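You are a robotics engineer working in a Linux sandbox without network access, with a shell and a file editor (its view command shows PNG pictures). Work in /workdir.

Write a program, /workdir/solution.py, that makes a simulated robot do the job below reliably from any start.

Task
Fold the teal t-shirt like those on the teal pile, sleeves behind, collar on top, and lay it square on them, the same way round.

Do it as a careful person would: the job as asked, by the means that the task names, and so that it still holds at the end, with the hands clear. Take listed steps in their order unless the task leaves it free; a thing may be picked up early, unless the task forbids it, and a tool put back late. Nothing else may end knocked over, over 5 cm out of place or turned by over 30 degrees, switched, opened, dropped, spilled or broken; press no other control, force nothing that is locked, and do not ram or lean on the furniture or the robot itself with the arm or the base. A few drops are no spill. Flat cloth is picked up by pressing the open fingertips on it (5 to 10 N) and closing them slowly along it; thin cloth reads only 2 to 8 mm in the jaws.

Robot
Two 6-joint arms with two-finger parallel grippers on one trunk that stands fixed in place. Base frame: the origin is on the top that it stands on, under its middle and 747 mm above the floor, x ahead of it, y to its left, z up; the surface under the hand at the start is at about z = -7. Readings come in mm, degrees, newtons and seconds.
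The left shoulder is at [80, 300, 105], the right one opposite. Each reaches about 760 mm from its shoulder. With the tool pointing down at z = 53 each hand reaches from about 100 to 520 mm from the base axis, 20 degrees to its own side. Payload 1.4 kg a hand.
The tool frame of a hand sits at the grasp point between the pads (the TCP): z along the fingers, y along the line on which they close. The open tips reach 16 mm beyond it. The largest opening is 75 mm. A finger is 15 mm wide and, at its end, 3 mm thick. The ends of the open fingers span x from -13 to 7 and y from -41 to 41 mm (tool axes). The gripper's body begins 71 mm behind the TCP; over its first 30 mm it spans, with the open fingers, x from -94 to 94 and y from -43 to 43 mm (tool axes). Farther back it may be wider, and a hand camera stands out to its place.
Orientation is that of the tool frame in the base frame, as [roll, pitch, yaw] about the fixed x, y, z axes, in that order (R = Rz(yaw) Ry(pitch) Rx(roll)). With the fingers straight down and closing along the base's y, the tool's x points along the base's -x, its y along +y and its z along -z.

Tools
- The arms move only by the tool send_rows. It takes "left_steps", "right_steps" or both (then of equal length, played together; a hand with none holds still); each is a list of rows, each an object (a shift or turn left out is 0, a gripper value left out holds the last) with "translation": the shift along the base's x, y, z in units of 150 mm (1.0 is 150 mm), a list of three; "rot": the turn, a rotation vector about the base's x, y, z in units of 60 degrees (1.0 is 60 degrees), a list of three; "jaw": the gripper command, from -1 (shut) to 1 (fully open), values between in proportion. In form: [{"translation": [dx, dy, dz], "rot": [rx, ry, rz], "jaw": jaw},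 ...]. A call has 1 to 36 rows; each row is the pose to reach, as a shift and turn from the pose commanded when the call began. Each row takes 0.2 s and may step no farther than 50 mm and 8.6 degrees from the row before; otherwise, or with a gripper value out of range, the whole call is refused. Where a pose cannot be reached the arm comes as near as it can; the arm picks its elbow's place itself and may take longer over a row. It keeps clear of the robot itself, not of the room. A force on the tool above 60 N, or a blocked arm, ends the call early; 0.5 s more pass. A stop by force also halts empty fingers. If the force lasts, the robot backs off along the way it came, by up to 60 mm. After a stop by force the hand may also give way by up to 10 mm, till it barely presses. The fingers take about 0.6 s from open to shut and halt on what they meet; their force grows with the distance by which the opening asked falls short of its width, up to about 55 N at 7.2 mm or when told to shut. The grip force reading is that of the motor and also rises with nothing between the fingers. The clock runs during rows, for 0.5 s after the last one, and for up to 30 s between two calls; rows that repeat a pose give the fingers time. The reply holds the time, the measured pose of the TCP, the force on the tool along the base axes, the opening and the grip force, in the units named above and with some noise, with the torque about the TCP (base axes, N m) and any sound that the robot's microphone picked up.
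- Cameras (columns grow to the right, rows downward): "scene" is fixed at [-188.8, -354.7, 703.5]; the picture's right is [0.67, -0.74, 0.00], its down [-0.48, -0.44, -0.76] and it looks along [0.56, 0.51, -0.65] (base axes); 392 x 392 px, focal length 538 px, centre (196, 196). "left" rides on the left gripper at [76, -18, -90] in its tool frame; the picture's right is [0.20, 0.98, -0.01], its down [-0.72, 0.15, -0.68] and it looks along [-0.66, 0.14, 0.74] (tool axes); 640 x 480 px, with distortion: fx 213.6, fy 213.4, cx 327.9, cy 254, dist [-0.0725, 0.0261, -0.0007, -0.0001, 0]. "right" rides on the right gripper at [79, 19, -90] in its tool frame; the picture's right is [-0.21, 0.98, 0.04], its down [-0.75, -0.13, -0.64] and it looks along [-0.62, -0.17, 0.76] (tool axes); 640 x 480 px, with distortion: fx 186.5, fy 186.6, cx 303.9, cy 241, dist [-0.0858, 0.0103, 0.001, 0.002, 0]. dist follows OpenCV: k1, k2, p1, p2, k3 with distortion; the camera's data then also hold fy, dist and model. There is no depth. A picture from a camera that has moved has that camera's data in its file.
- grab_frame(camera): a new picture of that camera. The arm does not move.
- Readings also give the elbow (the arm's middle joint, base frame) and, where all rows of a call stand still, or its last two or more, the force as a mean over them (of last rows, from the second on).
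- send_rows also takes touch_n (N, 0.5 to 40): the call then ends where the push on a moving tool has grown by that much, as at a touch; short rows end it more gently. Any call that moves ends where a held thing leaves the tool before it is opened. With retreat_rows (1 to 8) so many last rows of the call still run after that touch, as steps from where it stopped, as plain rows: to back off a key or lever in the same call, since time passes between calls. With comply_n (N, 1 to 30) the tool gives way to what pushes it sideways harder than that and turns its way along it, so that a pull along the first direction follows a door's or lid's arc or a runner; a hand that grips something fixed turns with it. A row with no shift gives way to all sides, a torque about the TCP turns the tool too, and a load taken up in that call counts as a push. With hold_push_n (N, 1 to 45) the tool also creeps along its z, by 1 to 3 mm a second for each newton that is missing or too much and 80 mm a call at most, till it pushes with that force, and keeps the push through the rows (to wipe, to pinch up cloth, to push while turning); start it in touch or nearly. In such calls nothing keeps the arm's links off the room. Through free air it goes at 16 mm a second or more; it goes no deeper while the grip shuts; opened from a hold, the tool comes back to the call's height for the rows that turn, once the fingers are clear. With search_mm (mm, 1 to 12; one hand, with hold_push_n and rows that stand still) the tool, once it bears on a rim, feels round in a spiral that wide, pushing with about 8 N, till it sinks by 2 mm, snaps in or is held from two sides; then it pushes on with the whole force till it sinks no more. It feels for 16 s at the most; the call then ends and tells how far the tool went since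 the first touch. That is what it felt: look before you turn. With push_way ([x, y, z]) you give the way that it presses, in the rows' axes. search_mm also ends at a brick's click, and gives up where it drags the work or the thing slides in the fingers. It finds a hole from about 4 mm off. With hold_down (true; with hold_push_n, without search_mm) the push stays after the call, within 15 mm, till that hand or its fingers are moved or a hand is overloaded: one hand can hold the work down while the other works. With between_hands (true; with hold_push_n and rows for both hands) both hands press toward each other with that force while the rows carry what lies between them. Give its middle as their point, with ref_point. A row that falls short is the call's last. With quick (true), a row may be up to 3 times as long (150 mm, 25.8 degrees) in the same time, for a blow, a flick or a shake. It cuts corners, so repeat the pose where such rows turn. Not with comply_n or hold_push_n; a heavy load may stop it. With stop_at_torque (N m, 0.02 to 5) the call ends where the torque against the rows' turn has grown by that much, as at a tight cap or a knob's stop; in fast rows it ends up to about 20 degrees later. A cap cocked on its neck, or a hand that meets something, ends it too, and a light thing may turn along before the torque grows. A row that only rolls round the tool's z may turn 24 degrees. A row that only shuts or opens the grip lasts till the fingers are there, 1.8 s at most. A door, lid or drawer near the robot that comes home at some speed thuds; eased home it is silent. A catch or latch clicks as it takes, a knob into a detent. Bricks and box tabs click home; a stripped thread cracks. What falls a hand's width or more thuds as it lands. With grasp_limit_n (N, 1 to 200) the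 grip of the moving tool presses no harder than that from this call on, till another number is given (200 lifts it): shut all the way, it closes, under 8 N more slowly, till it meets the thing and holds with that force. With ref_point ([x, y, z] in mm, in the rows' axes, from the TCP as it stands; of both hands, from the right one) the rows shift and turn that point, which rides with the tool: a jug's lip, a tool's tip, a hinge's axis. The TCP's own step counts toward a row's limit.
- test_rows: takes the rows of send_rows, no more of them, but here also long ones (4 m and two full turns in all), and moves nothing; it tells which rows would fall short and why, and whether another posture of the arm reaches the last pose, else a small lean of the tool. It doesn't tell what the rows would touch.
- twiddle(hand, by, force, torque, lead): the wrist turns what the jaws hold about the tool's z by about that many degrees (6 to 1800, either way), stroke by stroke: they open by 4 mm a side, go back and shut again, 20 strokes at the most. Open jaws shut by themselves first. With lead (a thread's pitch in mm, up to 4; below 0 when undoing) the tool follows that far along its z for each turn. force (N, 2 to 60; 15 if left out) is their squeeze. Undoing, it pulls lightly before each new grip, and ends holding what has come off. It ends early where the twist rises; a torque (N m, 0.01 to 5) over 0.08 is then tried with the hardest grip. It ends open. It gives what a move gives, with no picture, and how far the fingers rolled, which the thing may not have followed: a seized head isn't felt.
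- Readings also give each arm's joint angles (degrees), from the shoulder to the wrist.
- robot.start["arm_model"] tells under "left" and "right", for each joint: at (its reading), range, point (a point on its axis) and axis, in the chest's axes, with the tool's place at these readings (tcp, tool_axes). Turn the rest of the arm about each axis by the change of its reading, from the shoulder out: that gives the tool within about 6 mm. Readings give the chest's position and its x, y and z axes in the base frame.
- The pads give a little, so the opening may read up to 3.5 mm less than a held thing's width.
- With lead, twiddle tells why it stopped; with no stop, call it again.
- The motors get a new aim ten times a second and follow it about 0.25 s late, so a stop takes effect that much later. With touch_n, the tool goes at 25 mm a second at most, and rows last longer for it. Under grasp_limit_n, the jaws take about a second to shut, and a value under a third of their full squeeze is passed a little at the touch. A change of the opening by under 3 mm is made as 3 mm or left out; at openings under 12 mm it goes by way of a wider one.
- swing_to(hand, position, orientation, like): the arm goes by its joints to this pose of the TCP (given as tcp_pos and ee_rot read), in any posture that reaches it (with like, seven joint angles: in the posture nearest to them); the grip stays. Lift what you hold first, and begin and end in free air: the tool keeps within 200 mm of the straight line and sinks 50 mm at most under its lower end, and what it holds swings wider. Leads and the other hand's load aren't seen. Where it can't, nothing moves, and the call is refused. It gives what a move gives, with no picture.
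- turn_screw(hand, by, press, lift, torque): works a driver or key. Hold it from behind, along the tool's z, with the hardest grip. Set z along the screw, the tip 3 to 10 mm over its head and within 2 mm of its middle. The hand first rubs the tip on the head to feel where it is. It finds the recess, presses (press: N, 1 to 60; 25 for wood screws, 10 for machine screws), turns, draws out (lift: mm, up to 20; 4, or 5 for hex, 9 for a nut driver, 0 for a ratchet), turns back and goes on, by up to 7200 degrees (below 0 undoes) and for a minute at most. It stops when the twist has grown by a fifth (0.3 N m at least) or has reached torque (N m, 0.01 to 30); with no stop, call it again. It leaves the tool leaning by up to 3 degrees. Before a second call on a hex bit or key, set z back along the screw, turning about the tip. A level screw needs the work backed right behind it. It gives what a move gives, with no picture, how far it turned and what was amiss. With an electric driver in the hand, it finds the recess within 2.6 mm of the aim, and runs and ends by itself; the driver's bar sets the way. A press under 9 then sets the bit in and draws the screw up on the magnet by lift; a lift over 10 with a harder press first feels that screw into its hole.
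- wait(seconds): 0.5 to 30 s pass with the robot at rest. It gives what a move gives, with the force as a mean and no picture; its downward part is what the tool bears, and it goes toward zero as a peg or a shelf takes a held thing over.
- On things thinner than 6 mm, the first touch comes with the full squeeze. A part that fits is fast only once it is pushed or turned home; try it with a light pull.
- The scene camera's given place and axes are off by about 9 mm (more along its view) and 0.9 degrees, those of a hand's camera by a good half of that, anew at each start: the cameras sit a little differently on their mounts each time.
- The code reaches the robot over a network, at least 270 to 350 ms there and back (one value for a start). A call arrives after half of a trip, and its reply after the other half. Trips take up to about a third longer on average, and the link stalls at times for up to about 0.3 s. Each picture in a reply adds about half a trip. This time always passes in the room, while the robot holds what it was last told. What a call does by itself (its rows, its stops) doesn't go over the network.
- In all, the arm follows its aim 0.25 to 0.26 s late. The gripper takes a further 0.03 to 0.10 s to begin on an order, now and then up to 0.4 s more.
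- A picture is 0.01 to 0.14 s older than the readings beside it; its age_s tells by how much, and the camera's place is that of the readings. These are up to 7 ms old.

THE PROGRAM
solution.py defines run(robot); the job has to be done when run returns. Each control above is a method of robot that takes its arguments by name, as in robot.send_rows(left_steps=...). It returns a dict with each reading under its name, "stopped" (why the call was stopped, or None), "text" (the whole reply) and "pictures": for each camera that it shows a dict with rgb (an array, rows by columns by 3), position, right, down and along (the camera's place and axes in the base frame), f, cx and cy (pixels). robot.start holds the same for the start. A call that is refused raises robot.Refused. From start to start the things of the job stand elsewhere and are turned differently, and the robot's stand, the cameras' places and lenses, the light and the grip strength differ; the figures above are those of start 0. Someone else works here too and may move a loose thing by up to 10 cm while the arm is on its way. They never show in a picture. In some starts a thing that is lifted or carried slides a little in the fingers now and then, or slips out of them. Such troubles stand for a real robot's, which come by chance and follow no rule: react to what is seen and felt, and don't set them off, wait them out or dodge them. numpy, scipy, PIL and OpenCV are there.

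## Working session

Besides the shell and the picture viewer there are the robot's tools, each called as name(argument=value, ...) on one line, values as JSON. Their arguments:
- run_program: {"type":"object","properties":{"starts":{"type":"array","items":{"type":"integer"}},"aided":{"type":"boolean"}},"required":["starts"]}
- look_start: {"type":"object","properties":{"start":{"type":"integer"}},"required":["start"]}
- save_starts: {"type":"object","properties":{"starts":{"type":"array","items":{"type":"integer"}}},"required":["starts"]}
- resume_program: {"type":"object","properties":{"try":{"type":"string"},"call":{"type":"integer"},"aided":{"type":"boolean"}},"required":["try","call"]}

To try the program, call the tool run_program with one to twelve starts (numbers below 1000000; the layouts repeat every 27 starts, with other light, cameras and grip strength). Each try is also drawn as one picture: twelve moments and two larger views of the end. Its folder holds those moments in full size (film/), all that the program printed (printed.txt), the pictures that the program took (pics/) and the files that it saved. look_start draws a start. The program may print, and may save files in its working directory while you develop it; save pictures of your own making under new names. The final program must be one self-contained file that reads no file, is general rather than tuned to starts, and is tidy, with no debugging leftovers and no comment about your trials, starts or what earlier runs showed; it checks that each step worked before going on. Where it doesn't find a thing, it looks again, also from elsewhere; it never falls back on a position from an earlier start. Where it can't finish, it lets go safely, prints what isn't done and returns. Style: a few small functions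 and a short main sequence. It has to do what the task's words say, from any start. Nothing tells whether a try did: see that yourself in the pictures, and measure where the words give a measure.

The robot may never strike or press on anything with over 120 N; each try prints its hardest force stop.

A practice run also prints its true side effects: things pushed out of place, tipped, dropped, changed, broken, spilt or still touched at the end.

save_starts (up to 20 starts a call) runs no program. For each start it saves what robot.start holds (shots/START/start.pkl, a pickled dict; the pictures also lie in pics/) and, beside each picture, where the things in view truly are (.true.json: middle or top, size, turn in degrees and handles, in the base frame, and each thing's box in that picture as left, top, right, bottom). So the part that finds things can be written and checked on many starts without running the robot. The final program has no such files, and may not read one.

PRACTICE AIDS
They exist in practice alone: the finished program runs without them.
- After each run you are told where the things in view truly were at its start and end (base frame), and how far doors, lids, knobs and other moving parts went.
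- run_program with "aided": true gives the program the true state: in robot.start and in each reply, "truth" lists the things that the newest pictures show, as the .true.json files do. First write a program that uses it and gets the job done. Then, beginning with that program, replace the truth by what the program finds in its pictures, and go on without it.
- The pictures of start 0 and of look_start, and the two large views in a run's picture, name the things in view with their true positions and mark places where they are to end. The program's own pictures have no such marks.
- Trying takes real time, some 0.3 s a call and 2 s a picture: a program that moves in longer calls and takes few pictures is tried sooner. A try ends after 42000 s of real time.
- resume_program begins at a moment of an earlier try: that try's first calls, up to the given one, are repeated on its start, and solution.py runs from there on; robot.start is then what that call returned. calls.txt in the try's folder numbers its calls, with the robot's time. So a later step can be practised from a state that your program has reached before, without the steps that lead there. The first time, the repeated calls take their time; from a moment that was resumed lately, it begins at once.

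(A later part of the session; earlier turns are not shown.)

```bash
cd /workdir && cat dev/a2.py
```

```text
# ---------------------------------------------------------------- seeing

HEM, BODY = 435, 167                                        # a t-shirt's length from the neck, and half its width
CUT = np.array([(0, 0), (-3, 35), (-14, 54), (-2, 69), (32, 158), (88, 253), (102, 262), (189, 204), (173, BODY),
                (HEM, BODY)])                               # half a t-shirt: mm down from the neck, mm to the side
CUT = np.vstack([CUT, CUT[:0:-1] * [1, -1]])
STENCIL = cv2.fillPoly(np.zeros((1600, 1800), np.uint8), [(2 * CUT + [450, 800]).astype(np.int32)], 1)
BEYOND = (ndimage.distance_transform_edt(1 - STENCIL) - ndimage.distance_transform_edt(STENCIL)) / 2
ARM_DOUBT = [0.5, 0.6, 0.8, 3, 2, 3, 12, 8, 5, 4, 4, 4, 0.6, 0.6, 0.6]    # likely size of each of an arm's errors
SHIRT_DOUBT = [50, 50, 10, 10, 0.01]                        # and of those of a shirt's rough place, turn and scale
CELL = 8
FLOOR = np.stack(np.meshgrid(np.arange(-100, 1000, CELL), np.arange(-900, 900, CELL), [0], indexing='ij'), -1)[:, :, 0]
OVERVIEWS = [[HOME, [10, -20, 85, 80, 88, -10], [-40, -20, 85, 80, 90, 0]],
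             [[40, -20, 85, 80, 90, 0], [0, 15, 60, 75, 90, 0], [-80, -20, 85, 80, 90, 0]]]
CLOSE_LOOKS = [([(-80, 0), (0, 0), (80, 0)], 50), ([(40, 25), (0, -25), (-40, 25)], 180)]     # slants, turns tried
View = namedtuple('View', 'hand Q picture mount axes colours pallor rays')


class Piece(namedtuple('Piece', 'x y z angle size length width height')):
    """A shirt on the table: its neck, its way to the hem, its scale, and the box that it is folded into."""

    def at(self, down, side, up=0):
        return np.array(self[:3]) + down * heading(self.angle) + side * heading(self.angle + 90) + up * UP

    def own(self, points):
        return (points - self[:3]) @ heading(self.angle), (points - self[:3]) @ heading(self.angle + 90)

    def middle(self):
        return self.at(self.length / 2, 0)

    def moved(self, middle, angle):
        x, y, _ = middle - self.length / 2 * heading(angle)
        return self._replace(x=x, y=y, angle=angle)

    def offset(self, other):
        """How far its middle lies from the other's, and by how much it is turned against it."""
        return np.linalg.norm(self.middle() - other.middle()), abs(wrapped(self.angle - other.angle))

    def within(self, other, mm, degrees):
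        return np.less_equal(self.offset(other), (mm, degrees)).all()

    def outline(self):
        down, side = np.clip(self.size * CUT, [-50, -self.width / 2], [self.length, self.width / 2]).T
        return self.at(down[:, None], side[:, None])

    def beyond(self, points):
        """How far points lie outside the outline."""
        down, side = self.own(points)
        cut = ndimage.map_coordinates(BEYOND, [2 * side / self.size + 800, 2 * down / self.size + 450],
                                      order=1, mode='nearest')
        hem = 2 * self.length + 0.4 * self.height - HEM * self.size
        flap = np.maximum(hem - down, abs(side) - BODY * self.size)
        return np.max([np.minimum(cut, flap), down - self.length, abs(side) - self.width / 2], 0)

    def missed(self, eyes, rays):
        """How far lines of sight pass outside the piece."""
        return np.min([self.beyond(landing(eyes, rays, self.z + part * self.height)) for part in (0.1, 0.5, 0.9)], 0)


def landing(eyes, rays, z):
    return eyes + rays * ((z - eyes[:, 2]) / np.minimum(rays[:, 2], -1e-3))[:, None]


def outlines(mask):
    found, _ = cv2.findContours(mask.astype(np.uint8), cv2.RETR_EXTERNAL, cv2.CHAIN_APPROX_NONE)
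    return [outline[:, 0] for outline in found if len(outline) > 60]


def colours_of(rgb):
    """1 where a picture shows teal cloth, 0.01 where it shows something else that is light, 0 where it is dark."""
    r, g, b = cv2.split(cv2.GaussianBlur(rgb.astype(np.float32), (0, 0), 0.8))
    teal = (np.minimum(g, 1.2 * b) - r > 0.16 * (g + r + 12)) & (b < 1.6 * g)
    return cv2.fillPoly(0.01 * (r > 95).astype(np.float32), outlines(teal), 1)


def sample(image, pixels):
    return ndimage.map_coordinates(image, [pixels[..., 1], pixels[..., 0]], np.float32, order=1)


def rim_pixels(rgb, colours):
    """Where teal borders on something light, to a fraction of a pixel."""
    teal = colours > 0.5
    pixels = np.vstack([outline[::6] for outline in outlines(teal)] + [np.zeros((1, 2))])
    slopes = np.gradient(cv2.GaussianBlur(teal.astype(np.float32), (0, 0), 2))
    out = -unit(np.stack([sample(slope, pixels) for slope in slopes[::-1]], 1) + 1e-9)
    red = sample(rgb[..., 0], pixels[:, None] + out[:, None] * np.linspace(-4, 4, 17)[:, None])
    inner, outer = red[:, :2].mean(1, keepdims=True), red[:, -2:].mean(1, keepdims=True)
    shift = np.clip((outer - red) / np.maximum(outer - inner, 1), 0, 1).sum(1, keepdims=True) / 2 - 4.25
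    light = outer[:, 0] > 0.85 * sample(rgb[..., 1], pixels - 4 * out)
    return (pixels + shift * out)[light & (pixels > 4).all(1) & (pixels < np.array(teal.shape[::-1]) - 5).all(1)]


def lens(picture):
    f = picture['f']
    matrix = [[f, 0, picture['cx'] - 0.5], [0, picture.get('fy', f), picture['cy'] - 0.5], [0, 0, 1]]
    return np.array(matrix, float), np.array(picture.get('dist', np.zeros(5)), float)


def view_of(hand, Q, picture):
    """A picture with its camera's place and axes and its rays along the teal rims, all in the tool's frame."""
    tcp, tool, _ = Model().chain(hand, Q)
    left, _, right = np.linalg.svd(np.array([picture['right'], picture['down'], picture['along']]).T)
    axes, colours = tool.T @ left @ right, colours_of(picture['rgb'])
    pixels = np.vstack([[0, 0], rim_pixels(picture['rgb'], colours)])
    flat = cv2.undistortPointsIter(pixels[:, None], *lens(picture), None, None, (3, 60, 1e-6))[1:, 0]
    rays = np.c_[flat, np.ones(len(flat))] @ axes.T
    pallor = (colours != 0) * (picture['rgb'][..., 0] + 1.0) / (picture['rgb'][..., 1] + 1.0)
    return View(hand, Q, picture, tool.T @ (picture['position'] - tcp), axes, colours, pallor, rays)


def cameras(model, views):
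    """For each view, the camera's true place and the turn from the tool's frame, as given, to the base's."""
    places, turns = np.zeros((len(views), 3)), np.zeros((len(views), 3, 3))
    for hand, error in model.errors.items():
        mine = [view.hand == hand for view in views]
        tcp, tool, _ = model.chain(hand, np.array([view.Q for view in views]))
        places[mine] = (tcp + np.einsum('nij,nj->ni', tool, [view.mount + error[9:12] for view in views]))[mine]
        turns[mine] = tool[mine] @ turned(error[12:])
    return places, turns


def sight_lines(model, views):
    places, turns = cameras(model, views)
    return (np.repeat(places, [len(view.rays) for view in views], 0),
            np.vstack([view.rays @ turn.T for view, turn in zip(views, turns)]))


def seen_at(model, views, images, points, steep=0.03):
    """What the views' images show at these points, the steepest view counting most; 0 is no vote."""
    values, weights = [], []
    for view, image, place, turn in zip(views, images, *cameras(model, views)):
        rays = unit(points - place).reshape(-1, 3)
        ahead = rays @ turn @ view.axes
        values.append(sample(image, cv2.projectPoints(ahead, np.zeros(3), np.zeros(3), *lens(view.picture))[0][:, 0]))
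        weights.append((ahead[:, 2] > 0.45) * (values[-1] != 0) * abs(rays[:, 2]) ** 3)
    mean = np.sum(np.multiply(values, weights), 0) / (np.sum(weights, 0) + steep)
    return mean.reshape(points.shape[:2]).astype(np.float32)


def chest(model, views, piece, margin=0):
    """A top view of the print on a piece's chest, 4 mm a cell; what isn't seen counts as plain cloth."""
    cells = np.mgrid[30 - margin:191 + margin:4, -72 - margin:73 + margin:4][..., None]
    seen = seen_at(model, views, [view.pallor for view in views], piece.at(*cells, 0.85 * piece.height), 1e-6)
    seen[seen == 0] = np.median(np.append(seen[seen > 0], 0))
    return cv2.GaussianBlur(seen, (0, 0), 1.5)


def likeness(model, views, piece, pattern, margin=0):
    """How well the chest shows the pattern, up to 1, for each shift within the margin."""
    return cv2.matchTemplate(chest(model, views, piece, margin), pattern, cv2.TM_CCOEFF_NORMED)


def match(model, views, piece, pattern, turns):
    """The piece where its chest shows the pattern best, within a hand's length and these turns, and how well."""
    options = []
    for turn in turns:
        guess = piece.moved(piece.middle(), wrapped(piece.angle + turn))
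        _, best, _, (side, down) = cv2.minMaxLoc(likeness(model, views, guess, pattern, 120))
        options.append((best, guess.moved(guess.at(guess.length / 2 + 4 * down - 120, 4 * side - 120), guess.angle)))

    def nudged(by):
        return Piece(*(max(options)[1] + by @ np.eye(8)[[0, 1, 3, 7]]))

    def unlike(by):
        return (by[3] / 150) ** 2 - likeness(model, views, nudged(by), pattern).max()

    result = minimize(unlike, np.zeros(4), method='Nelder-Mead',
                      options={'initial_simplex': 4 * np.eye(5, 4), 'xatol': 0.1})
    return nudged(result.x), -result.fun


def search(model, views, piece, free=True):
    """The piece where it covers most teal, with most print on its chest, and a score of about 1 if it is all seen."""
    marks = [view.colours * (0.01 + (view.pallor > 0.75)) for view in views]
    tops = [free * seen_at(model, views, images, FLOOR + (piece.z + 0.7 * piece.height) * UP)
            for images in ([view.colours for view in views], marks)]
    cells, options = FLOOR[:91, :91] - FLOOR[45, 45], []
    for angle in range(-180, 180, 5):
        guess = piece.moved(np.zeros(3), angle)
        shapes = guess.beyond(cells) < 0, np.linalg.norm(cells - guess.at(135, 0), axis=-1) < 70
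        cover = sum(cv2.filter2D(top, -1, shape / shape.sum(), borderType=cv2.BORDER_CONSTANT)
                    for top, shape in zip(tops, shapes))
        options.append((cover.max(), piece.moved(FLOOR.reshape(-1, 3)[cover.argmax()], angle)))
    return max(options)[::-1]


def rims_of(model, views, piece, other, within):
    """The views with only those rays that can belong to the piece rather than to the other."""
    kept = []
    for view in views:
        eyes, rays = sight_lines(model, [view])
        off = piece.missed(eyes, rays)
        mine = (abs(off) < within) & (off < other.missed(eyes, rays)) & (unit(rays)[:, 2] < -0.5)
        kept.append(view._replace(rays=view.rays[mine]))
    return kept


def blur(eyes, rays):
    """About how many millimetres of the table half a pixel covers."""
    return np.maximum(eyes[:, 2] / np.minimum(unit(rays)[:, 2], -1e-3) ** 2 / 500, 0.6)


def fit(model, views, shirt):
    """Fits the open shirt and the arms' errors to the rims. Gives model and shirt."""
    weights = 1 / blur(*sight_lines(model, views))

    def unpack(x):
        return Model(x[5:].reshape(2, -1) * ARM_DOUBT), Piece(*(shirt[:5] + x[:5] * SHIRT_DOUBT), *shirt[5:])

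    def residuals(x, noise):
        guess, shape = unpack(x)
        off = shape.missed(*sight_lines(guess, views)) * weights - 1
        return np.r_[0.25 * noise * np.sign(off) * np.sqrt(np.log1p((off / noise) ** 2)), x]

    x = np.zeros(len(SHIRT_DOUBT) + 2 * len(ARM_DOUBT))
    for noise in (20, 6, 2):
        x = least_squares(residuals, x, args=(noise,), max_nfev=15).x
    return unpack(x)


def glance(arms):
    return [view_of(hand, arms.angles(), arms.robot.grab_frame(camera=hand)['pictures'][hand]) for hand in HANDS]


def look(arms, postures):
    """Both hands' views from each of the postures."""
    views = []
    arms.jaws = dict.fromkeys(HANDS, 75)
    for Q in postures:
        arms.travel(Q)
        arms.settle(2)
        views += glance(arms)
    return views


def viewpoints(model, targets, slants):
    """Postures in which the hands point at their targets from well above, with these rolls and leans."""
    for roll, lean in slants:
        goals = {hand: Goal(target, heading(bearing(target - foot(hand)) + SIDE[hand] * (90 + roll), lean), ahead=240)
                 for hand, target in targets.items()}
        yield model.posture(goals, first_guess(goals, [roll, roll]), 60)[0]


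def spot_things(model, views, z):
    """Roughly where the open shirt and the pile lie, or None if one of them isn't seen."""
    shirt, seen = search(model, views, Piece(0, 0, z, 0, 1, HEM, 600, 2))
    pile, also_seen = search(model, views, Piece(0, 0, z, 0, 1, 212, 184, 36), shirt.beyond(FLOOR) > 10)
    return (shirt, pile) if seen > 0.7 and also_seen > 0.38 else None


def survey(arms):
    """Finds the open shirt and the pile, and from the shirt's outline the errors of the arms' readings."""
    views = []
    for postures in OVERVIEWS:
        views += look(arms, np.tile(postures, 2))
        if things := spot_things(Model(), views, 0):
            break
    else:
        raise Trouble('the open t-shirt and the pile were not found')
    shirt, pile = things
    ends = sorted([pile.middle(), shirt.middle()], key=lambda place: -place[1])
    views += look(arms, viewpoints(Model(), dict(zip(HANDS, ends)), [(90, 0), (0, 25), (0, -25), (-90, 0)]))
    sides = {hand: shirt.at(shirt.length / 2, SIDE[hand] * 150) for hand in HANDS}
    views += look(arms, viewpoints(Model(), sides, [(-90, 0), (0, 30), (90, 0)]))
    for within in (70, 20):
        rims = rims_of(arms.model, views, shirt, pile, within)
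        arms.model, shirt = fit(arms.model, rims, shirt._replace(z=0, size=1, length=500))
    shirt = shirt._replace(length=HEM * shirt.size)
    pile = (spot_things(arms.model, views, shirt.z) or things)[1]._replace(z=shirt.z, size=shirt.size)
    pattern = chest(arms.model, views, shirt)
    pile, sure = match(arms.model, views, pile, pattern, range(0, 360, 10))
    return shirt, pile if sure > 0.8 else find_again(arms, pattern, pile), pattern


def find_again(arms, pattern, *guesses):
    """Looks for a piece where it is thought to lie, from more sides if need be; gives it as it does lie."""
    views = []
    for (slants, turn), piece in product(CLOSE_LOOKS, guesses):
        hands = [hand for hand in HANDS if SIDE[hand] * piece.middle()[1] > -230]
        targets = {hand: piece.middle() + [0, 85 * SIDE[hand] * (len(hands) - 1), 0] for hand in hands}
        views += look(arms, viewpoints(arms.model, targets, slants))
        found, sure = match(arms.model, views, piece, pattern, range(-turn, turn + 1, 10))
        if sure > 0.72:
            return found
    raise Trouble('a t-shirt that should lie smooth, with its print on top, was not found')
```

```bash
cd /workdir && cat dev/a3.py
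```

```text
# ---------------------------------------------------------------- the ways of the hands
# A way is a list of legs, a leg a list of stations, and a station holds a goal for each hand that takes part.

PINCH = 48                                                  # cloth gathered by the fingers for the side fold


def by_waist(shirt, down, up, taut=8):
    """Goals for hands that hold the shirt's two sides, so far down from its neck and up from the table."""
    return {hand: Goal(shirt.at(down, side * (140 * shirt.size + taut), up), heading(shirt.angle), 0.2 * side)
            for hand, side in SIDE.items()}


def by_ridge(piece, side, out, up, lean=0, stagger=0, trail=0):
    """Goals for hands that hold both ends of a side fold, so far out from the piece's middle line and up."""
    collar_end, fold_end = (39, 1.02 * up, lean + stagger, -0.3), (piece.length - 22, up, lean - stagger, 0.22)
    return {hand: Goal(piece.at(down, side * out, height), heading(piece.angle - side * 90, slope), side * tilt, trail)
            for hand, (down, height, slope, tilt) in zip(HANDS, (fold_end, collar_end)[::side])}


def tilted(*legs):
    """The way with each hand tilted away from its arm's foot all along, if it has to reach far at the start."""
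    tilts = {}
    for hand, (place, line, tilt, *_) in legs[0][0].items():
        out = place - foot(hand)
        tilts[hand] = np.interp(np.hypot(*out[:2]), (470, 640), (tilt, 0.72 * np.sign(np.cross(line, UP) @ out)))
    return [[{hand: goals[hand]._replace(tilt=tilts[hand]) for hand in HANDS} for goals in leg] for leg in legs]


def halving(shirt, half):
    """The way of the half fold: pinch the waist, lift, drape with the hem half underneath, leave."""
    fold = half.length - 3
    lift = [by_waist(shirt, fold - 5, 35, 4), by_waist(shirt, fold - 60, 250), by_waist(half, fold - 250, 250)]
    drape = [(-242, 205), (-166, 160), (-90, 100), (-48, 50), (-22, 16), (-17, 9, 4)]
    leave = [(10, 22, 4), (14, 110, 4)]
    return tilted([by_waist(shirt, fold, 0, 0)], lift,
                  *[[by_waist(half, fold + down, *rest) for down, *rest in leg] for leg in (drape, leave)])


def laying(half, pile, side):
    """The way of the side folds: pinch one, lift, trail the other flap over the pile, come back across it, leave."""
    top = Piece(*pile.at(0, 3 + 13 * side, pile.height), *pile[3:])._replace(length=half.length)
    skewed = top.moved(top.middle(), top.angle - 3 * side)  # the stiff, folded end is drawn a little farther
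    ridge, stagger = pile.width / 2 - 6, 10 * (side > 0)
    hang, end = ridge - PINCH / 2 - 3 + BODY * half.size, ridge - 15
    lift = [by_ridge(half, side, ridge - 3, 35), by_ridge(half, side, 20, 170, 15, stagger),
            by_ridge(top, side, ridge + 15, 310, 45, stagger)]
    across = [[by_ridge(skewed, side, *at)] for at in [(14, hang + 12, 50, 0, 38), (-ridge - 72, hang - 90, 50)]]
    back = [[(-40, 100, 45), (end - 42, 52, 35)], [(end - 12, 28, 35), (end, 15, 35)],
            [(end + 32, 32, 35), (end + 45, 95, 35)]]
    return tilted([by_ridge(half, side, ridge, 0)], lift, *across,
                  *[[by_ridge(top, side, *at) for at in leg] for leg in back])


def drawing(pile, near, across):
    """The way of the left hand that slides the pile by its top; the cloth lags behind the fingers."""
    shift, turn = near.middle() - pile.middle(), 1.1 * (near.angle - pile.angle)
    start, shift = pile.middle() + pile.height * UP, shift + 18 * heading(bearing(shift))
    legs = [[{'left': Goal(start + part * shift, heading(pile.angle + part * turn + across))}]
            for part in np.linspace(0, 1, 5)]
    return legs + [[lifted(legs[-1][0], 80)]]


def pushing(stack, home):
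    """The way of the left hand that pushes the pile's lowest shirt along an arc, by a corner if the arc is tight."""
    distance, turn = stack.offset(home)[0], wrapped(home.angle - stack.angle)
    chord = np.clip(abs(turn) / 0.8, distance + 3, distance + 20)
    turn = np.clip(turn, -0.8 * chord, 0.8 * chord)
    course = bearing(home.middle() - stack.middle()) - 0.57 * turn
    behind = course + 180 + 30 * turn / chord
    if abs(turn) > 0.4 * chord:
        behind += 45 - (behind - stack.angle) % 90

    def station(part, clear, up=13):
        tips = []
        for way in (behind - 19, behind + 19):
            radius = np.linalg.norm(2 * heading(way - stack.angle)[:2] / [stack.length, stack.width], 6) ** -1
            tips.append((radius + clear) * heading(way + 0.95 * part * turn))
        gone = chord * part * np.sinc(part * turn / 360) / np.sinc(turn / 360) * heading(course + part * turn / 2)
        return {'left': Goal(stack.middle() + gone + np.mean(tips, 0) + up * UP, unit(tips[0] - tips[1]), 0.25)}

    arc = [station(part, -12) for part in np.linspace(0, 1, 7)]
    return [[station(0, 35)], arc[:1], arc[1:4], arc[4:], [station(1, 30), station(1, 40, 120)]]


def milestones(way):
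    return [lifted(way[0][0], 95)] + 2 * way[0] + [leg[-1] for leg in way[1:-1]]


def effort(model, way):
    return model.best_posture(milestones(way))[1]


# ---------------------------------------------------------------- choosing where to work

def on_table(piece, shirt, pile):
    """Whether a piece stays on the part of the table that the shirt and the pile were seen to lie on."""
    beside = [shirt.at(*spot) for spot in product((50, 400), (-400, 400))]
    table = cv2.convexHull(np.vstack([shirt.outline(), pile.outline(), beside])[:, :2].astype(np.float32))
    return min(cv2.pointPolygonTest(table, point[:2].tolist(), True) for point in piece.outline()) > -25


def half_places(shirt, pile, near, side):
    """For each of several turns, the free place for the half-folded shirt that is most easily reached."""
    def strain(half):
        stations = [by_waist(half, half.length - back, 0) for back in (0, 250)] + 2 * [by_ridge(half, side, 90, 0)]
        return sum((np.linalg.norm(goals[hand].place - foot(hand)) - 400) ** 4 for goals in stations for hand in HANDS)

    def free(half):
        swept = half.at(*np.mgrid[-45:101:70, -240:241:40].reshape(2, -1, 1))
        gaps = (min(other.beyond(half.outline()).min(), half.beyond(other.outline()).min()) for other in (pile, near))
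        return (apart(swept, STAND[:, :3]) - STAND[:, 3]).min() > 20 and min(gaps) > 0 and on_table(half, shirt, pile)

    shape = shirt._replace(length=pile.length + 3, height=10)
    for turn in range(0, 57, 14):
        places = [shape.moved([x, y, 0], side * turn) for x, y in product(range(300, 500, 15), range(-300, 0, 15))]
        yield from islice(filter(free, sorted(places, key=strain)), 1)


def plan(model, shirt, pile):
    """Where to lay the half-folded shirt, where both hands can reach the pile, and which side they take."""
    side, angle = (1, max(pile.angle, 80)) if pile.angle > -30 else (-1, min(pile.angle, -50))
    options = []
    for near in [pile.moved([x, y, 0], angle) for y, x in product((180, 140), (420, 395, 370))] + [pile]:
        if on_table(near, shirt, pile) and min(options, default=[np.inf])[0] > 150:
            options += [(effort(model.minding(pile), halving(shirt, half)) + (half.angle - shirt.angle) ** 2 / 50
                         + effort(model.minding(near), laying(half, near, side)), half, near, side)
                        for half in half_places(shirt, pile, near, side)]
    if not options:
        raise Trouble('there is no room to fold the t-shirt')
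    return min(options)[1:]


# ---------------------------------------------------------------- handling cloth

def approach(arms, piece, pattern, way_for, opening):
    """Hovers at the start of the way for a piece, which is found anew if it has moved. Gives the way and the piece."""
    shift = np.inf
    for _ in range(4):
        way, arms.jaws = way_for(piece), dict.fromkeys(HANDS, opening)
        arms.travel(arms.model.best_posture(milestones(way))[0])
        arms.settle()
        if shift < 12 or likeness(arms.model, glance(arms), piece, pattern).max() > 0.6:
            return way, piece
        found = find_again(arms, pattern, piece)
        piece, shift = found._replace(height=piece.height), found.offset(piece)[0]
    raise Trouble('the t-shirts keep being moved')


def lower(arms, goals, newtons):
    """Sets the fingertips down gently and presses."""
    for height, pace in ((35, 20), (16, 8)):
        arms.follow([lifted(goals, height)], pace)
        arms.settle()
    arms.follow([lifted(goals, 3)], 6)
    for part in (0.25, 0.5, 0.75, 1):
        arms.press(goals, part * newtons)


def pinch(arms, goals, newtons, least):
    """Closes the fingertips slowly along the cloth; a hand that got too little spreads it and tries again."""
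    hands, opening = HANDS, arms.jaws['left']
    lower(arms, goals, newtons)
    for more in (0, 2, 4):
        for jog, gap in enumerate(np.r_[np.linspace(opening, 13, opening // 8), 0]):
            arms.push.update(dict.fromkeys(hands, newtons + more + 0.5 * (1 - jog % 2)))
            arms.grip(hands, gap)
        arms.go(2)
        hands = [hand for hand, gap in zip(HANDS, least) if arms.gap(hand) < gap - more / 4]
        if not hands:
            return arms.ease()
    raise Trouble('the fingers did not get hold of the cloth')


def carry(arms, way, pace):
    """Takes the pinched cloth along the way, feeling that it is still held, and lets it go at the end."""
    for count, leg in enumerate(way[1:-1]):
        if min(map(arms.gap, HANDS)) < 0.9:
            raise Trouble('the t-shirt slipped out of the fingers')
        arms.follow(leg, pace if count else 22, way[count][-1])
        arms.settle(1 if count else 3)
    arms.grip(HANDS, 27)
    arms.follow(way[-1])
    arms.go()


def pat(arms, stack, side):
    """Presses the side folds flat with the left hand."""
    spots = [{'left': Goal(stack.at(down, side * out, stack.height), heading(stack.angle))}
             for out, down in product((44, -44), (168, 66))]
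    arms.jaws['left'] = 52
    arms.travel(arms.model.best_posture([lifted(spots[0], 75)] + spots)[0])
    for goals in spots:
        arms.follow([lifted(goals, 55)])
        arms.follow([lifted(goals, -12)], 14)
        arms.press(goals, 9)
        arms.go(1)
        arms.ease()
        arms.follow([lifted(goals, 55)])


def shove(arms, way):
    """Pushes along the way with the left hand; if the fingers catch, they are lifted clear where they are."""
    arms.travel(arms.model.best_posture(milestones(way))[0])
    lower(arms, way[0][0], 0)
    arms.follow(sum(way[1:-1], []), 12)
    arms.follow(way[-1])
    try:
        arms.go()
    except Trouble:
        arms.follow([lifted({'left': arms.model.goal('left', arms.aim)}, 110)])


def let_go(arms):
    """Sets down what the hands hold, opens them and takes them out of the way."""
    arms.ease()
    with suppress(Trouble, arms.robot.Refused):
        if min(arms.jaws.values()) == 0:
            goals = {hand: arms.model.goal(hand, arms.aim) for hand in HANDS}
            goals = lifted(goals, min(80 - goals['left'].place[2], 0))
            arms.follow([goals], 12)
            arms.grip(HANDS, 40)
            arms.follow([lifted(goals, 90)])
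        arms.travel(np.tile(HOME, 2))
        arms.go()


# ---------------------------------------------------------------- the job

def fold_in_half(arms, shirt, half, pattern):
    """Folds the hem half under the chest. Gives the shirt as it then lies."""
    way, _ = approach(arms, shirt, pattern, lambda piece: halving(piece, half), 40)
    pinch(arms, way[0][0], 5, (2.3, 2.3))
    carry(arms, way, 20)
    return find_again(arms, pattern, half)


def draw_pile(arms, pile, near, pattern):
    """Slides the pile to where both hands reach it. Gives it as it then lies and as it lay."""
    def best_way(piece):
        return min((drawing(piece, near, across) for across in (0, 90)), key=lambda way: effort(arms.model, way))

    places = []
    while not pile.within(near, 35, 18):
        if len(places) == 3:
            raise Trouble('the pile could not be brought within reach')
        way, pile = approach(arms, pile, pattern, best_way, 75)
        places.append(pile)
        lower(arms, way[0][0], 7 + 3 * len(places))
        arms.go(2)
        arms.follow(sum(way[1:-1], []), 14)
        arms.go(1)
        arms.ease()
        arms.follow(way[-1])
        pile = find_again(arms, pattern, near, pile)._replace(height=near.height)
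    return pile, (places + [pile])[0]


def fold_onto_pile(arms, half, pile, side, pattern):
    """Lays the half-folded shirt on the pile with both sides and sleeves underneath. Gives it as it then lies."""
    arms.model = arms.model.minding(pile)
    way, half = approach(arms, half, pattern, lambda piece: laying(piece, pile, side), PINCH)
    pinch(arms, way[0][0], 10, (3, 3.9)[::side])
    carry(arms, way, 15)
    stack = pile._replace(height=pile.height + 16, length=half.length)
    pat(arms, stack, side)
    return find_again(arms, pattern, stack)


def push_back(arms, stack, pile, home, pattern):
    """Pushes the pile, with the new shirt as it lies on it, back to its place."""
    arms.model = Model(arms.model.errors.values())
    home = stack.moved(home.at(*pile.own(stack.middle())), stack.angle + home.angle - pile.angle)
    for _ in range(4):
        if not stack.within(home, 25, 16):
            shove(arms, pushing(stack, home))
            stack = find_again(arms, pattern, home, stack)
    if not stack.within(home, 45, 28):
        raise Trouble('the pile would not go back to its place')


def run(robot):
    arms, undone = Arms(robot), 'folding the t-shirt and laying it on the pile'
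    try:
        shirt, pile, pattern = survey(arms)
        half, near, side = plan(arms.model, shirt, pile)
        arms.model = arms.model.minding(pile)
        half = fold_in_half(arms, shirt, half, pattern)
        undone = 'folding the sides, laying the t-shirt on the pile and leaving the pile in its place'
        pile, home = draw_pile(arms, pile, near, pattern)
        stack = fold_onto_pile(arms, half, pile, side, pattern)
        undone = 'putting the pile back in its place'
        push_back(arms, stack, pile, home, pattern)
        undone = 'laying the t-shirt square on the pile'
        if not stack.within(pile, 25, 12):
            raise Trouble('it lies {:.0f} mm and {:.0f} degrees off'.format(*stack.offset(pile)))
    except (Trouble, robot.Refused) as trouble:
        print(f'Not done: {undone}; {trouble}.')
    finally:
        let_go(arms)
```

```bash
cd /workdir && cat dev/mk.sh && cat dev/t66.py && ls && ls runs | tail -5 && cat dev/var.py dev/key.py dev/guard.py
```

```text
#!/bin/bash
cd /workdir/dev; cat a1.py a2.py a3.py dbg.py key.py var.py guard.py > ../solution.py
"""best-view edges (median,max) of pile and stack; top"""
exec(open('/workdir/dev/t65.py').read().split('for i,L in')[0])
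for i,L in runs(sys.argv[1],[int(x) for x in sys.argv[2:]] or None):
    if not entry(L,'end'): continue
    n=[e for e in L if e['tag']=='near'][-1]; N=Piece(*n['near']); s=entry(L,'plan')['side'][0]; txt=''
    var=open(glob.glob(f'/workdir/runs/{int(sys.argv[1]):03d}_start{i}')[0]+'/log.txt').readline().split(' ',2)[2].strip().translate(str.maketrans('','',"{}': "))[:8]
    for e,z in ((n,20),(entry(L,'again'),42),(entry(L,'end'),40)):
        if not e or not e['views']: continue
        M=Model(e['errors']); R=np.array([edges(M,v,N,z,s)[1] for v in vw(e)[-6:]]); far=np.nanmax(R[:,0],0); near=np.nanmin(R[:,1],0); t=tshirt(e)
        txt+=f" | {e['tag']} {I(far)}{I(near)} w {I(near-far)}"+(f" top {t['top_z']-N.z:.0f} neck {s*N.own(np.array(t['neck']))[1]-(far[0]+near[0])/2:.0f}" if z>20 else '')
    print(i,var.ljust(7),txt)
dev
pics
runs
shots
solution.py
start0
035_start2016
035_start2017
035_start2021
035_start2023
035_start2024
VARIANTS={}; V={}
def layout(robot):
    K={(320, -64): 0, (385, 326): 0, (379, 332): 0, (304, -23): 1, (396, 403): 1, (391, 409): 1, (339, -9): 2, (429, 329): 2, (423, 336): 2, (359, 56): 3, (427, 486): 3, (419, 488): 3, (314, -7): 4, (325, 417): 4, (319, 423): 4, (296, 12): 5, (593, 205): 5, (593, 213): 5, (316, 39): 6, (374, 467): 6, (367, 472): 6, (301, -50): 7, (405, 359): 7, (398, 363): 7, (317, 21): 8, (435, 399): 8, (429, 405): 8, (392, -12): 9, (366, 433): 9, (357, 432): 9, (323, -27): 10, (398, 432): 10, (394, 439): 10, (323, -125): 11, (425, 239): 11, (418, 244): 11, (345, -71): 12, (404, 330): 12, (397, 334): 12, (301, -10): 13, (401, 341): 13, (395, 347): 13, (357, 45): 14, (394, 459): 14, (386, 462): 14, (299, -16): 15, (400, 391): 15, (392, 394): 15, (482, -331): 16, (261, 41): 16, (253, 39): 16, (301, -37): 17, (469, 267): 17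, (463, 273): 17, (360, 69): 18, (472, 353): 18, (466, 358): 18, (327, -19): 19, (372, 412): 19, (375, 420): 19, (291, 18): 20, (344, 430): 20, (338, 435): 20, (289, -34): 21, (386, 398): 21, (378, 401): 21, (317, 49): 22, (332, 425): 22, (326, 431): 22, (324, -53): 23, (459, 393): 23, (454, 400): 23, (320, -9): 24, (413, 352): 24, (406, 356): 24, (303, 36): 25, (374, 369): 25, (366, 373): 25, (284, -21): 26, (416, 434): 26, (408, 431): 26}
    return min((np.linalg.norm(np.subtract(c,t['centre'][:2])),i) for c,i in K.items() for t in robot.start['truth'])[1]
PILES={0: (379.0, 332.0, 33.0, -4.6), 1: (391.0, 409.0, 39.0, -11.1), 2: (423.0, 336.0, 33.0, -6.1), 3: (419.0, 488.0, 39.0, 25.5), 4: (319.0, 423.0, 36.0, -4.6), 5: (593.0, 213.0, 38.0, -50.6), 6: (367.0, 472.0, 33.0, 5.3), 7: (398.0, 363.0, 40.0, 13.7), 8: (429.0, 405.0, 34.0, 2.8), 9: (357.0, 432.0, 36.0, 48.3), 10: (394.0, 439.0, 37.0, -14.3), 11: (418.0, 244.0, 39.0, 8.3), 12: (397.0, 334.0, 35.0, 12.8), 13: (395.0, 347.0, 38.0, -2.2), 14: (386.0, 462.0, 33.0, 23.0), 15: (392.0, 394.0, 34.0, 16.2), 16: (253.0, 39.0, 34.0, 55.7), 17: (463.0, 273.0, 38.0, -2.7), 18: (466.0, 358.0, 36.0, 2.4), 19: (375.0, 420.0, 38.0, -70.3), 20: (338.0, 435.0, 38.0, 4.6), 21: (378.0, 401.0, 34.0, 20.1), 22: (326.0, 431.0, 33.0, -3.1), 23: (454.0, 400.0, 34.0, -11.4), 24: (406.0, 356.0, 31.0, 9.0), 25: (366.0, 373.0, 35.0, 14.6), 26: (408.0, 431.0, 37.0, 64.5)}
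_run=run
def run(robot):
    import traceback
    try:
        if 'truth' in robot.start: k=layout(robot); V.update(VARIANTS.get(k,{})); log('variant',k,VARIANTS.get(k))
        _run(Spy(robot))
    except Exception: log('!!CRASH',traceback.format_exc()); keep('crash'); print('crash')
```

```bash
cd /workdir && cat dev/dbg.py
```

```text
import time, pickle, sys
np.set_printoptions(precision=1,suppress=True,linewidth=200)
T0=time.time(); LOG=[]; SEEN=[]; TRUTH={}; ERR=[None]; SURE=[0]; STAGE=[0]
def I(a): return '('+','.join(f'{x:.0f}' for x in np.ravel(a))+')'
def log(*a):
    with open('log.txt','a') as f: print(*a,file=f)
def keep(tag,**k):
    LOG.append(dict(tag=tag,views=SEEN[:],truth=list(TRUTH.values()),errors=ERR[0],**k)); SEEN.clear(); TRUTH.clear(); pickle.dump(LOG,open('log.pkl','wb'))
def note(s,tag,pics=0):
    r=s.reading; m=s.model
    log(tag,round(time.time()-T0),r['clock'],*[f"| {h[0]} {I(m.tip(h,s.aim))} err {I(m.tip(h,s.angles())-m.tip(h,s.aim))} Fz {r[h+'_contact_force'][2]} gap {r[h+'_finger_gap']}" for h in HANDS],
        '| slant',*[f"{57*(y:=m.chain(h,s.angles())[1][:,1])[2]*np.sign(y[0]):.1f}" for h in HANDS],'roll',I(s.angles()[5::6]))
    if pics:
        for c in ('left','right','scene')[:pics]: s.robot.grab_frame(camera=c)
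        keep(tag)
def tell(tag,**k):
    log(tag,round(time.time()-T0),*[f'{n} {I(v)}' for n,v in k.items()]); keep(tag,**{n:tuple(np.ravel(v)) for n,v in k.items()})
class Spy:
    def __init__(s,r): s.r=r; s.start=s.last=r.start; s.Refused=r.Refused
    def grab_frame(s,camera):
        r=s.r.grab_frame(camera=camera); SEEN.append((camera,np.hstack([np.delete(s.last[h+'_joint angles'],2) for h in HANDS]),r['pictures'][camera]))
        for t in r.get('truth',[]): TRUTH[t['name'],'folded' in t['name'] and t['centre'][2]>12]=t
        return r
    def send_rows(s,**k):
        s.last=r=s.r.send_rows(**k)
        if r['stopped'] or 'reach' in r['text'] or 'sound' in r['text']: log('!!STOP',r['clock'],r['stopped'],*[l for l in r['text'].split('\n') if 'reach' in l or 'sound' in l])
        return r
def after(name,hook,owner=None):
    f=getattr(owner,name) if owner else globals()[name]
    def g(*a,**k):
        out=f(*a,**k); hook(sys._getframe(1),out,*a); return out
    setattr(owner,name,g) if owner else globals().update({name:g})
after('survey',lambda fr,out,arms:ERR.__setitem__(0,np.array(list(arms.model.errors.values()))))
after('match',lambda fr,out,*a:SURE.__setitem__(0,100*out[1]))
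after('plan',lambda fr,o,m,shirt,pile:tell('plan',shirt=shirt,pile=pile,near=o[1],half=o[0],side=o[2],sure=SURE[0]))
after('likeness',lambda fr,o,*a:fr.f_code.co_name=='approach' and tell('hover',like=100*o.max()))
def _found(fr,o,*a):
    tag,key={'fold_in_half':('half','half'),'draw_pile':('near','near'),'fold_onto_pile':('end','stack'),'push_back':('back','stack')}.get(fr.f_code.co_name,('again','piece')); tell(tag,**{key:o},sure=SURE[0])
after('find_again',_found)
after('draw_pile',lambda fr,o,*a:any(e['tag']=='near' for e in LOG) or tell('near',near=o[0],sure=0))
after('go',lambda fr,o,s,*a:fr.f_code.co_name=='pinch' and note(s,'shut',2*(fr.f_locals['newtons']>6)),Arms)
def _settled(fr,o,s,*a):
    if fr.f_code.co_name=='carry':
        k=fr.f_locals['count']; note(s,*([('up',3),('down',0)] if len(fr.f_locals['way'])==4 else [('hang',3),('over',0),('over',0),('low',0),('laid',3)])[k])
after('settle',_settled,Arms)
after('carry',lambda fr,o,s,way,p:len(way)>4 and note(s,'loose',3))
```

```bash
cd /workdir && export OMP_NUM_THREADS=1 && (cd dev && timeout 500 python t66.py 35); cat dev/t65.py | head -40
```

```text
2000 None     | near (-86,-88)(88,93) w (174,182) | end (-86,-88)(96,100) w (181,188) top 60 neck 16
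2003 None     | near (-94,-102)(82,84) w (177,186) | end (-96,-96)(96,101) w (192,198) top 58 neck 24
2006 None     | near (-87,-88)(86,93) w (174,182) | end (-86,-88)(96,98) w (182,187) top 59 neck 4
2008 None     | near (-84,-86)(88,96) w (173,183) | end (-94,-97)(100,101) w (194,198) top 58 neck 19
2011 None     | near (-86,-86)(84,92) w (170,179) | end (-76,-81)(94,96) w (170,177) top 61 neck 5
2014 None     | again (-82,-83)(84,87) w (166,171) top 6 neck -398 | end (-84,-90)(100,104) w (184,194) top 55 neck -6
2015 None     | near (-88,-90)(88,94) w (175,184) | end (-90,-94)(96,98) w (185,191) top 54 neck 5
2016 None     | near (-88,-90)(86,94) w (174,183) | end (-88,-93)(94,96) w (181,190) top 57 neck 11
2017 None     | near (-96,-104)(88,92) w (185,195) | end (-92,-94)(96,98) w (187,192) top 58 neck 4
2021 None     | near (-86,-88)(88,94) w (173,182) | end (-84,-90)(96,96) w (179,186) top 62 neck 5
2023 None     | near (-86,-86)(88,94) w (173,181) | end (-84,-86)(96,98) w (179,185) top 57 neck 6
2024 None     | near (-88,-88)(92,95) w (179,184) | end (-80,-82)(94,98) w (175,180) top 59 neck 6
"""per view: camera v and the silhouette's v-extents at a given height"""
exec(open('/workdir/dev/nl.py').read())
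def edges(M,v,N,z,s):
    U,Vv=np.meshgrid(np.arange(30,200,4.),np.arange(-160,161,1.),indexing='ij'); (place,),(turn,)=cameras(M,[v])
    a=unit(N.at(U[...,None],s*Vv[...,None],z)-place).reshape(-1,3)@turn@v.axes; px=cv2.projectPoints(a,np.zeros(3),np.zeros(3),*lens(v.picture))[0][:,0]
    c=(sample(v.colours,px)*(a[:,2]>.45)).reshape(U.shape); light=(c>.005)&(c<.5); out=[]
    for sg in (-1,1):
        r=[]
        for row,t in zip(light[:,160::sg],c[:,160::sg]>=.5):
            k=np.flatnonzero(row[70:])
            if len(k) and t[70+k[0]-5:70+k[0]].any(): r.append(np.flatnonzero(t[:70+k[0]])[-1]+.5)
        out.append(sg*np.percentile(r,[50,97]) if len(r)>25 else [np.nan]*2)
    return s*N.own(place)[1],out
for i,L in runs(sys.argv[1],[int(x) for x in sys.argv[2:]] or None):
    if not entry(L,'end'): continue
    n=[e for e in L if e['tag']=='near'][-1]; N=Piece(*n['near']); s=entry(L,'plan')['side'][0]
    for e,z in ((n,20),(entry(L,'end'),40)):
        M=Model(e['errors']); R=sorted([edges(M,v,N,z,s) for v in vw(e)[-6:]],key=lambda r:r[0])
        print(i,e['tag'].ljust(4),'far',*[f'{c:.0f}:{I(o[0])}' for c,o in R if o[0][0]==o[0][0]][:3],'| near',*[f'{c:.0f}:{I(o[1])}' for c,o in R[::-1] if o[1][0]==o[1][0]][:3])
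```

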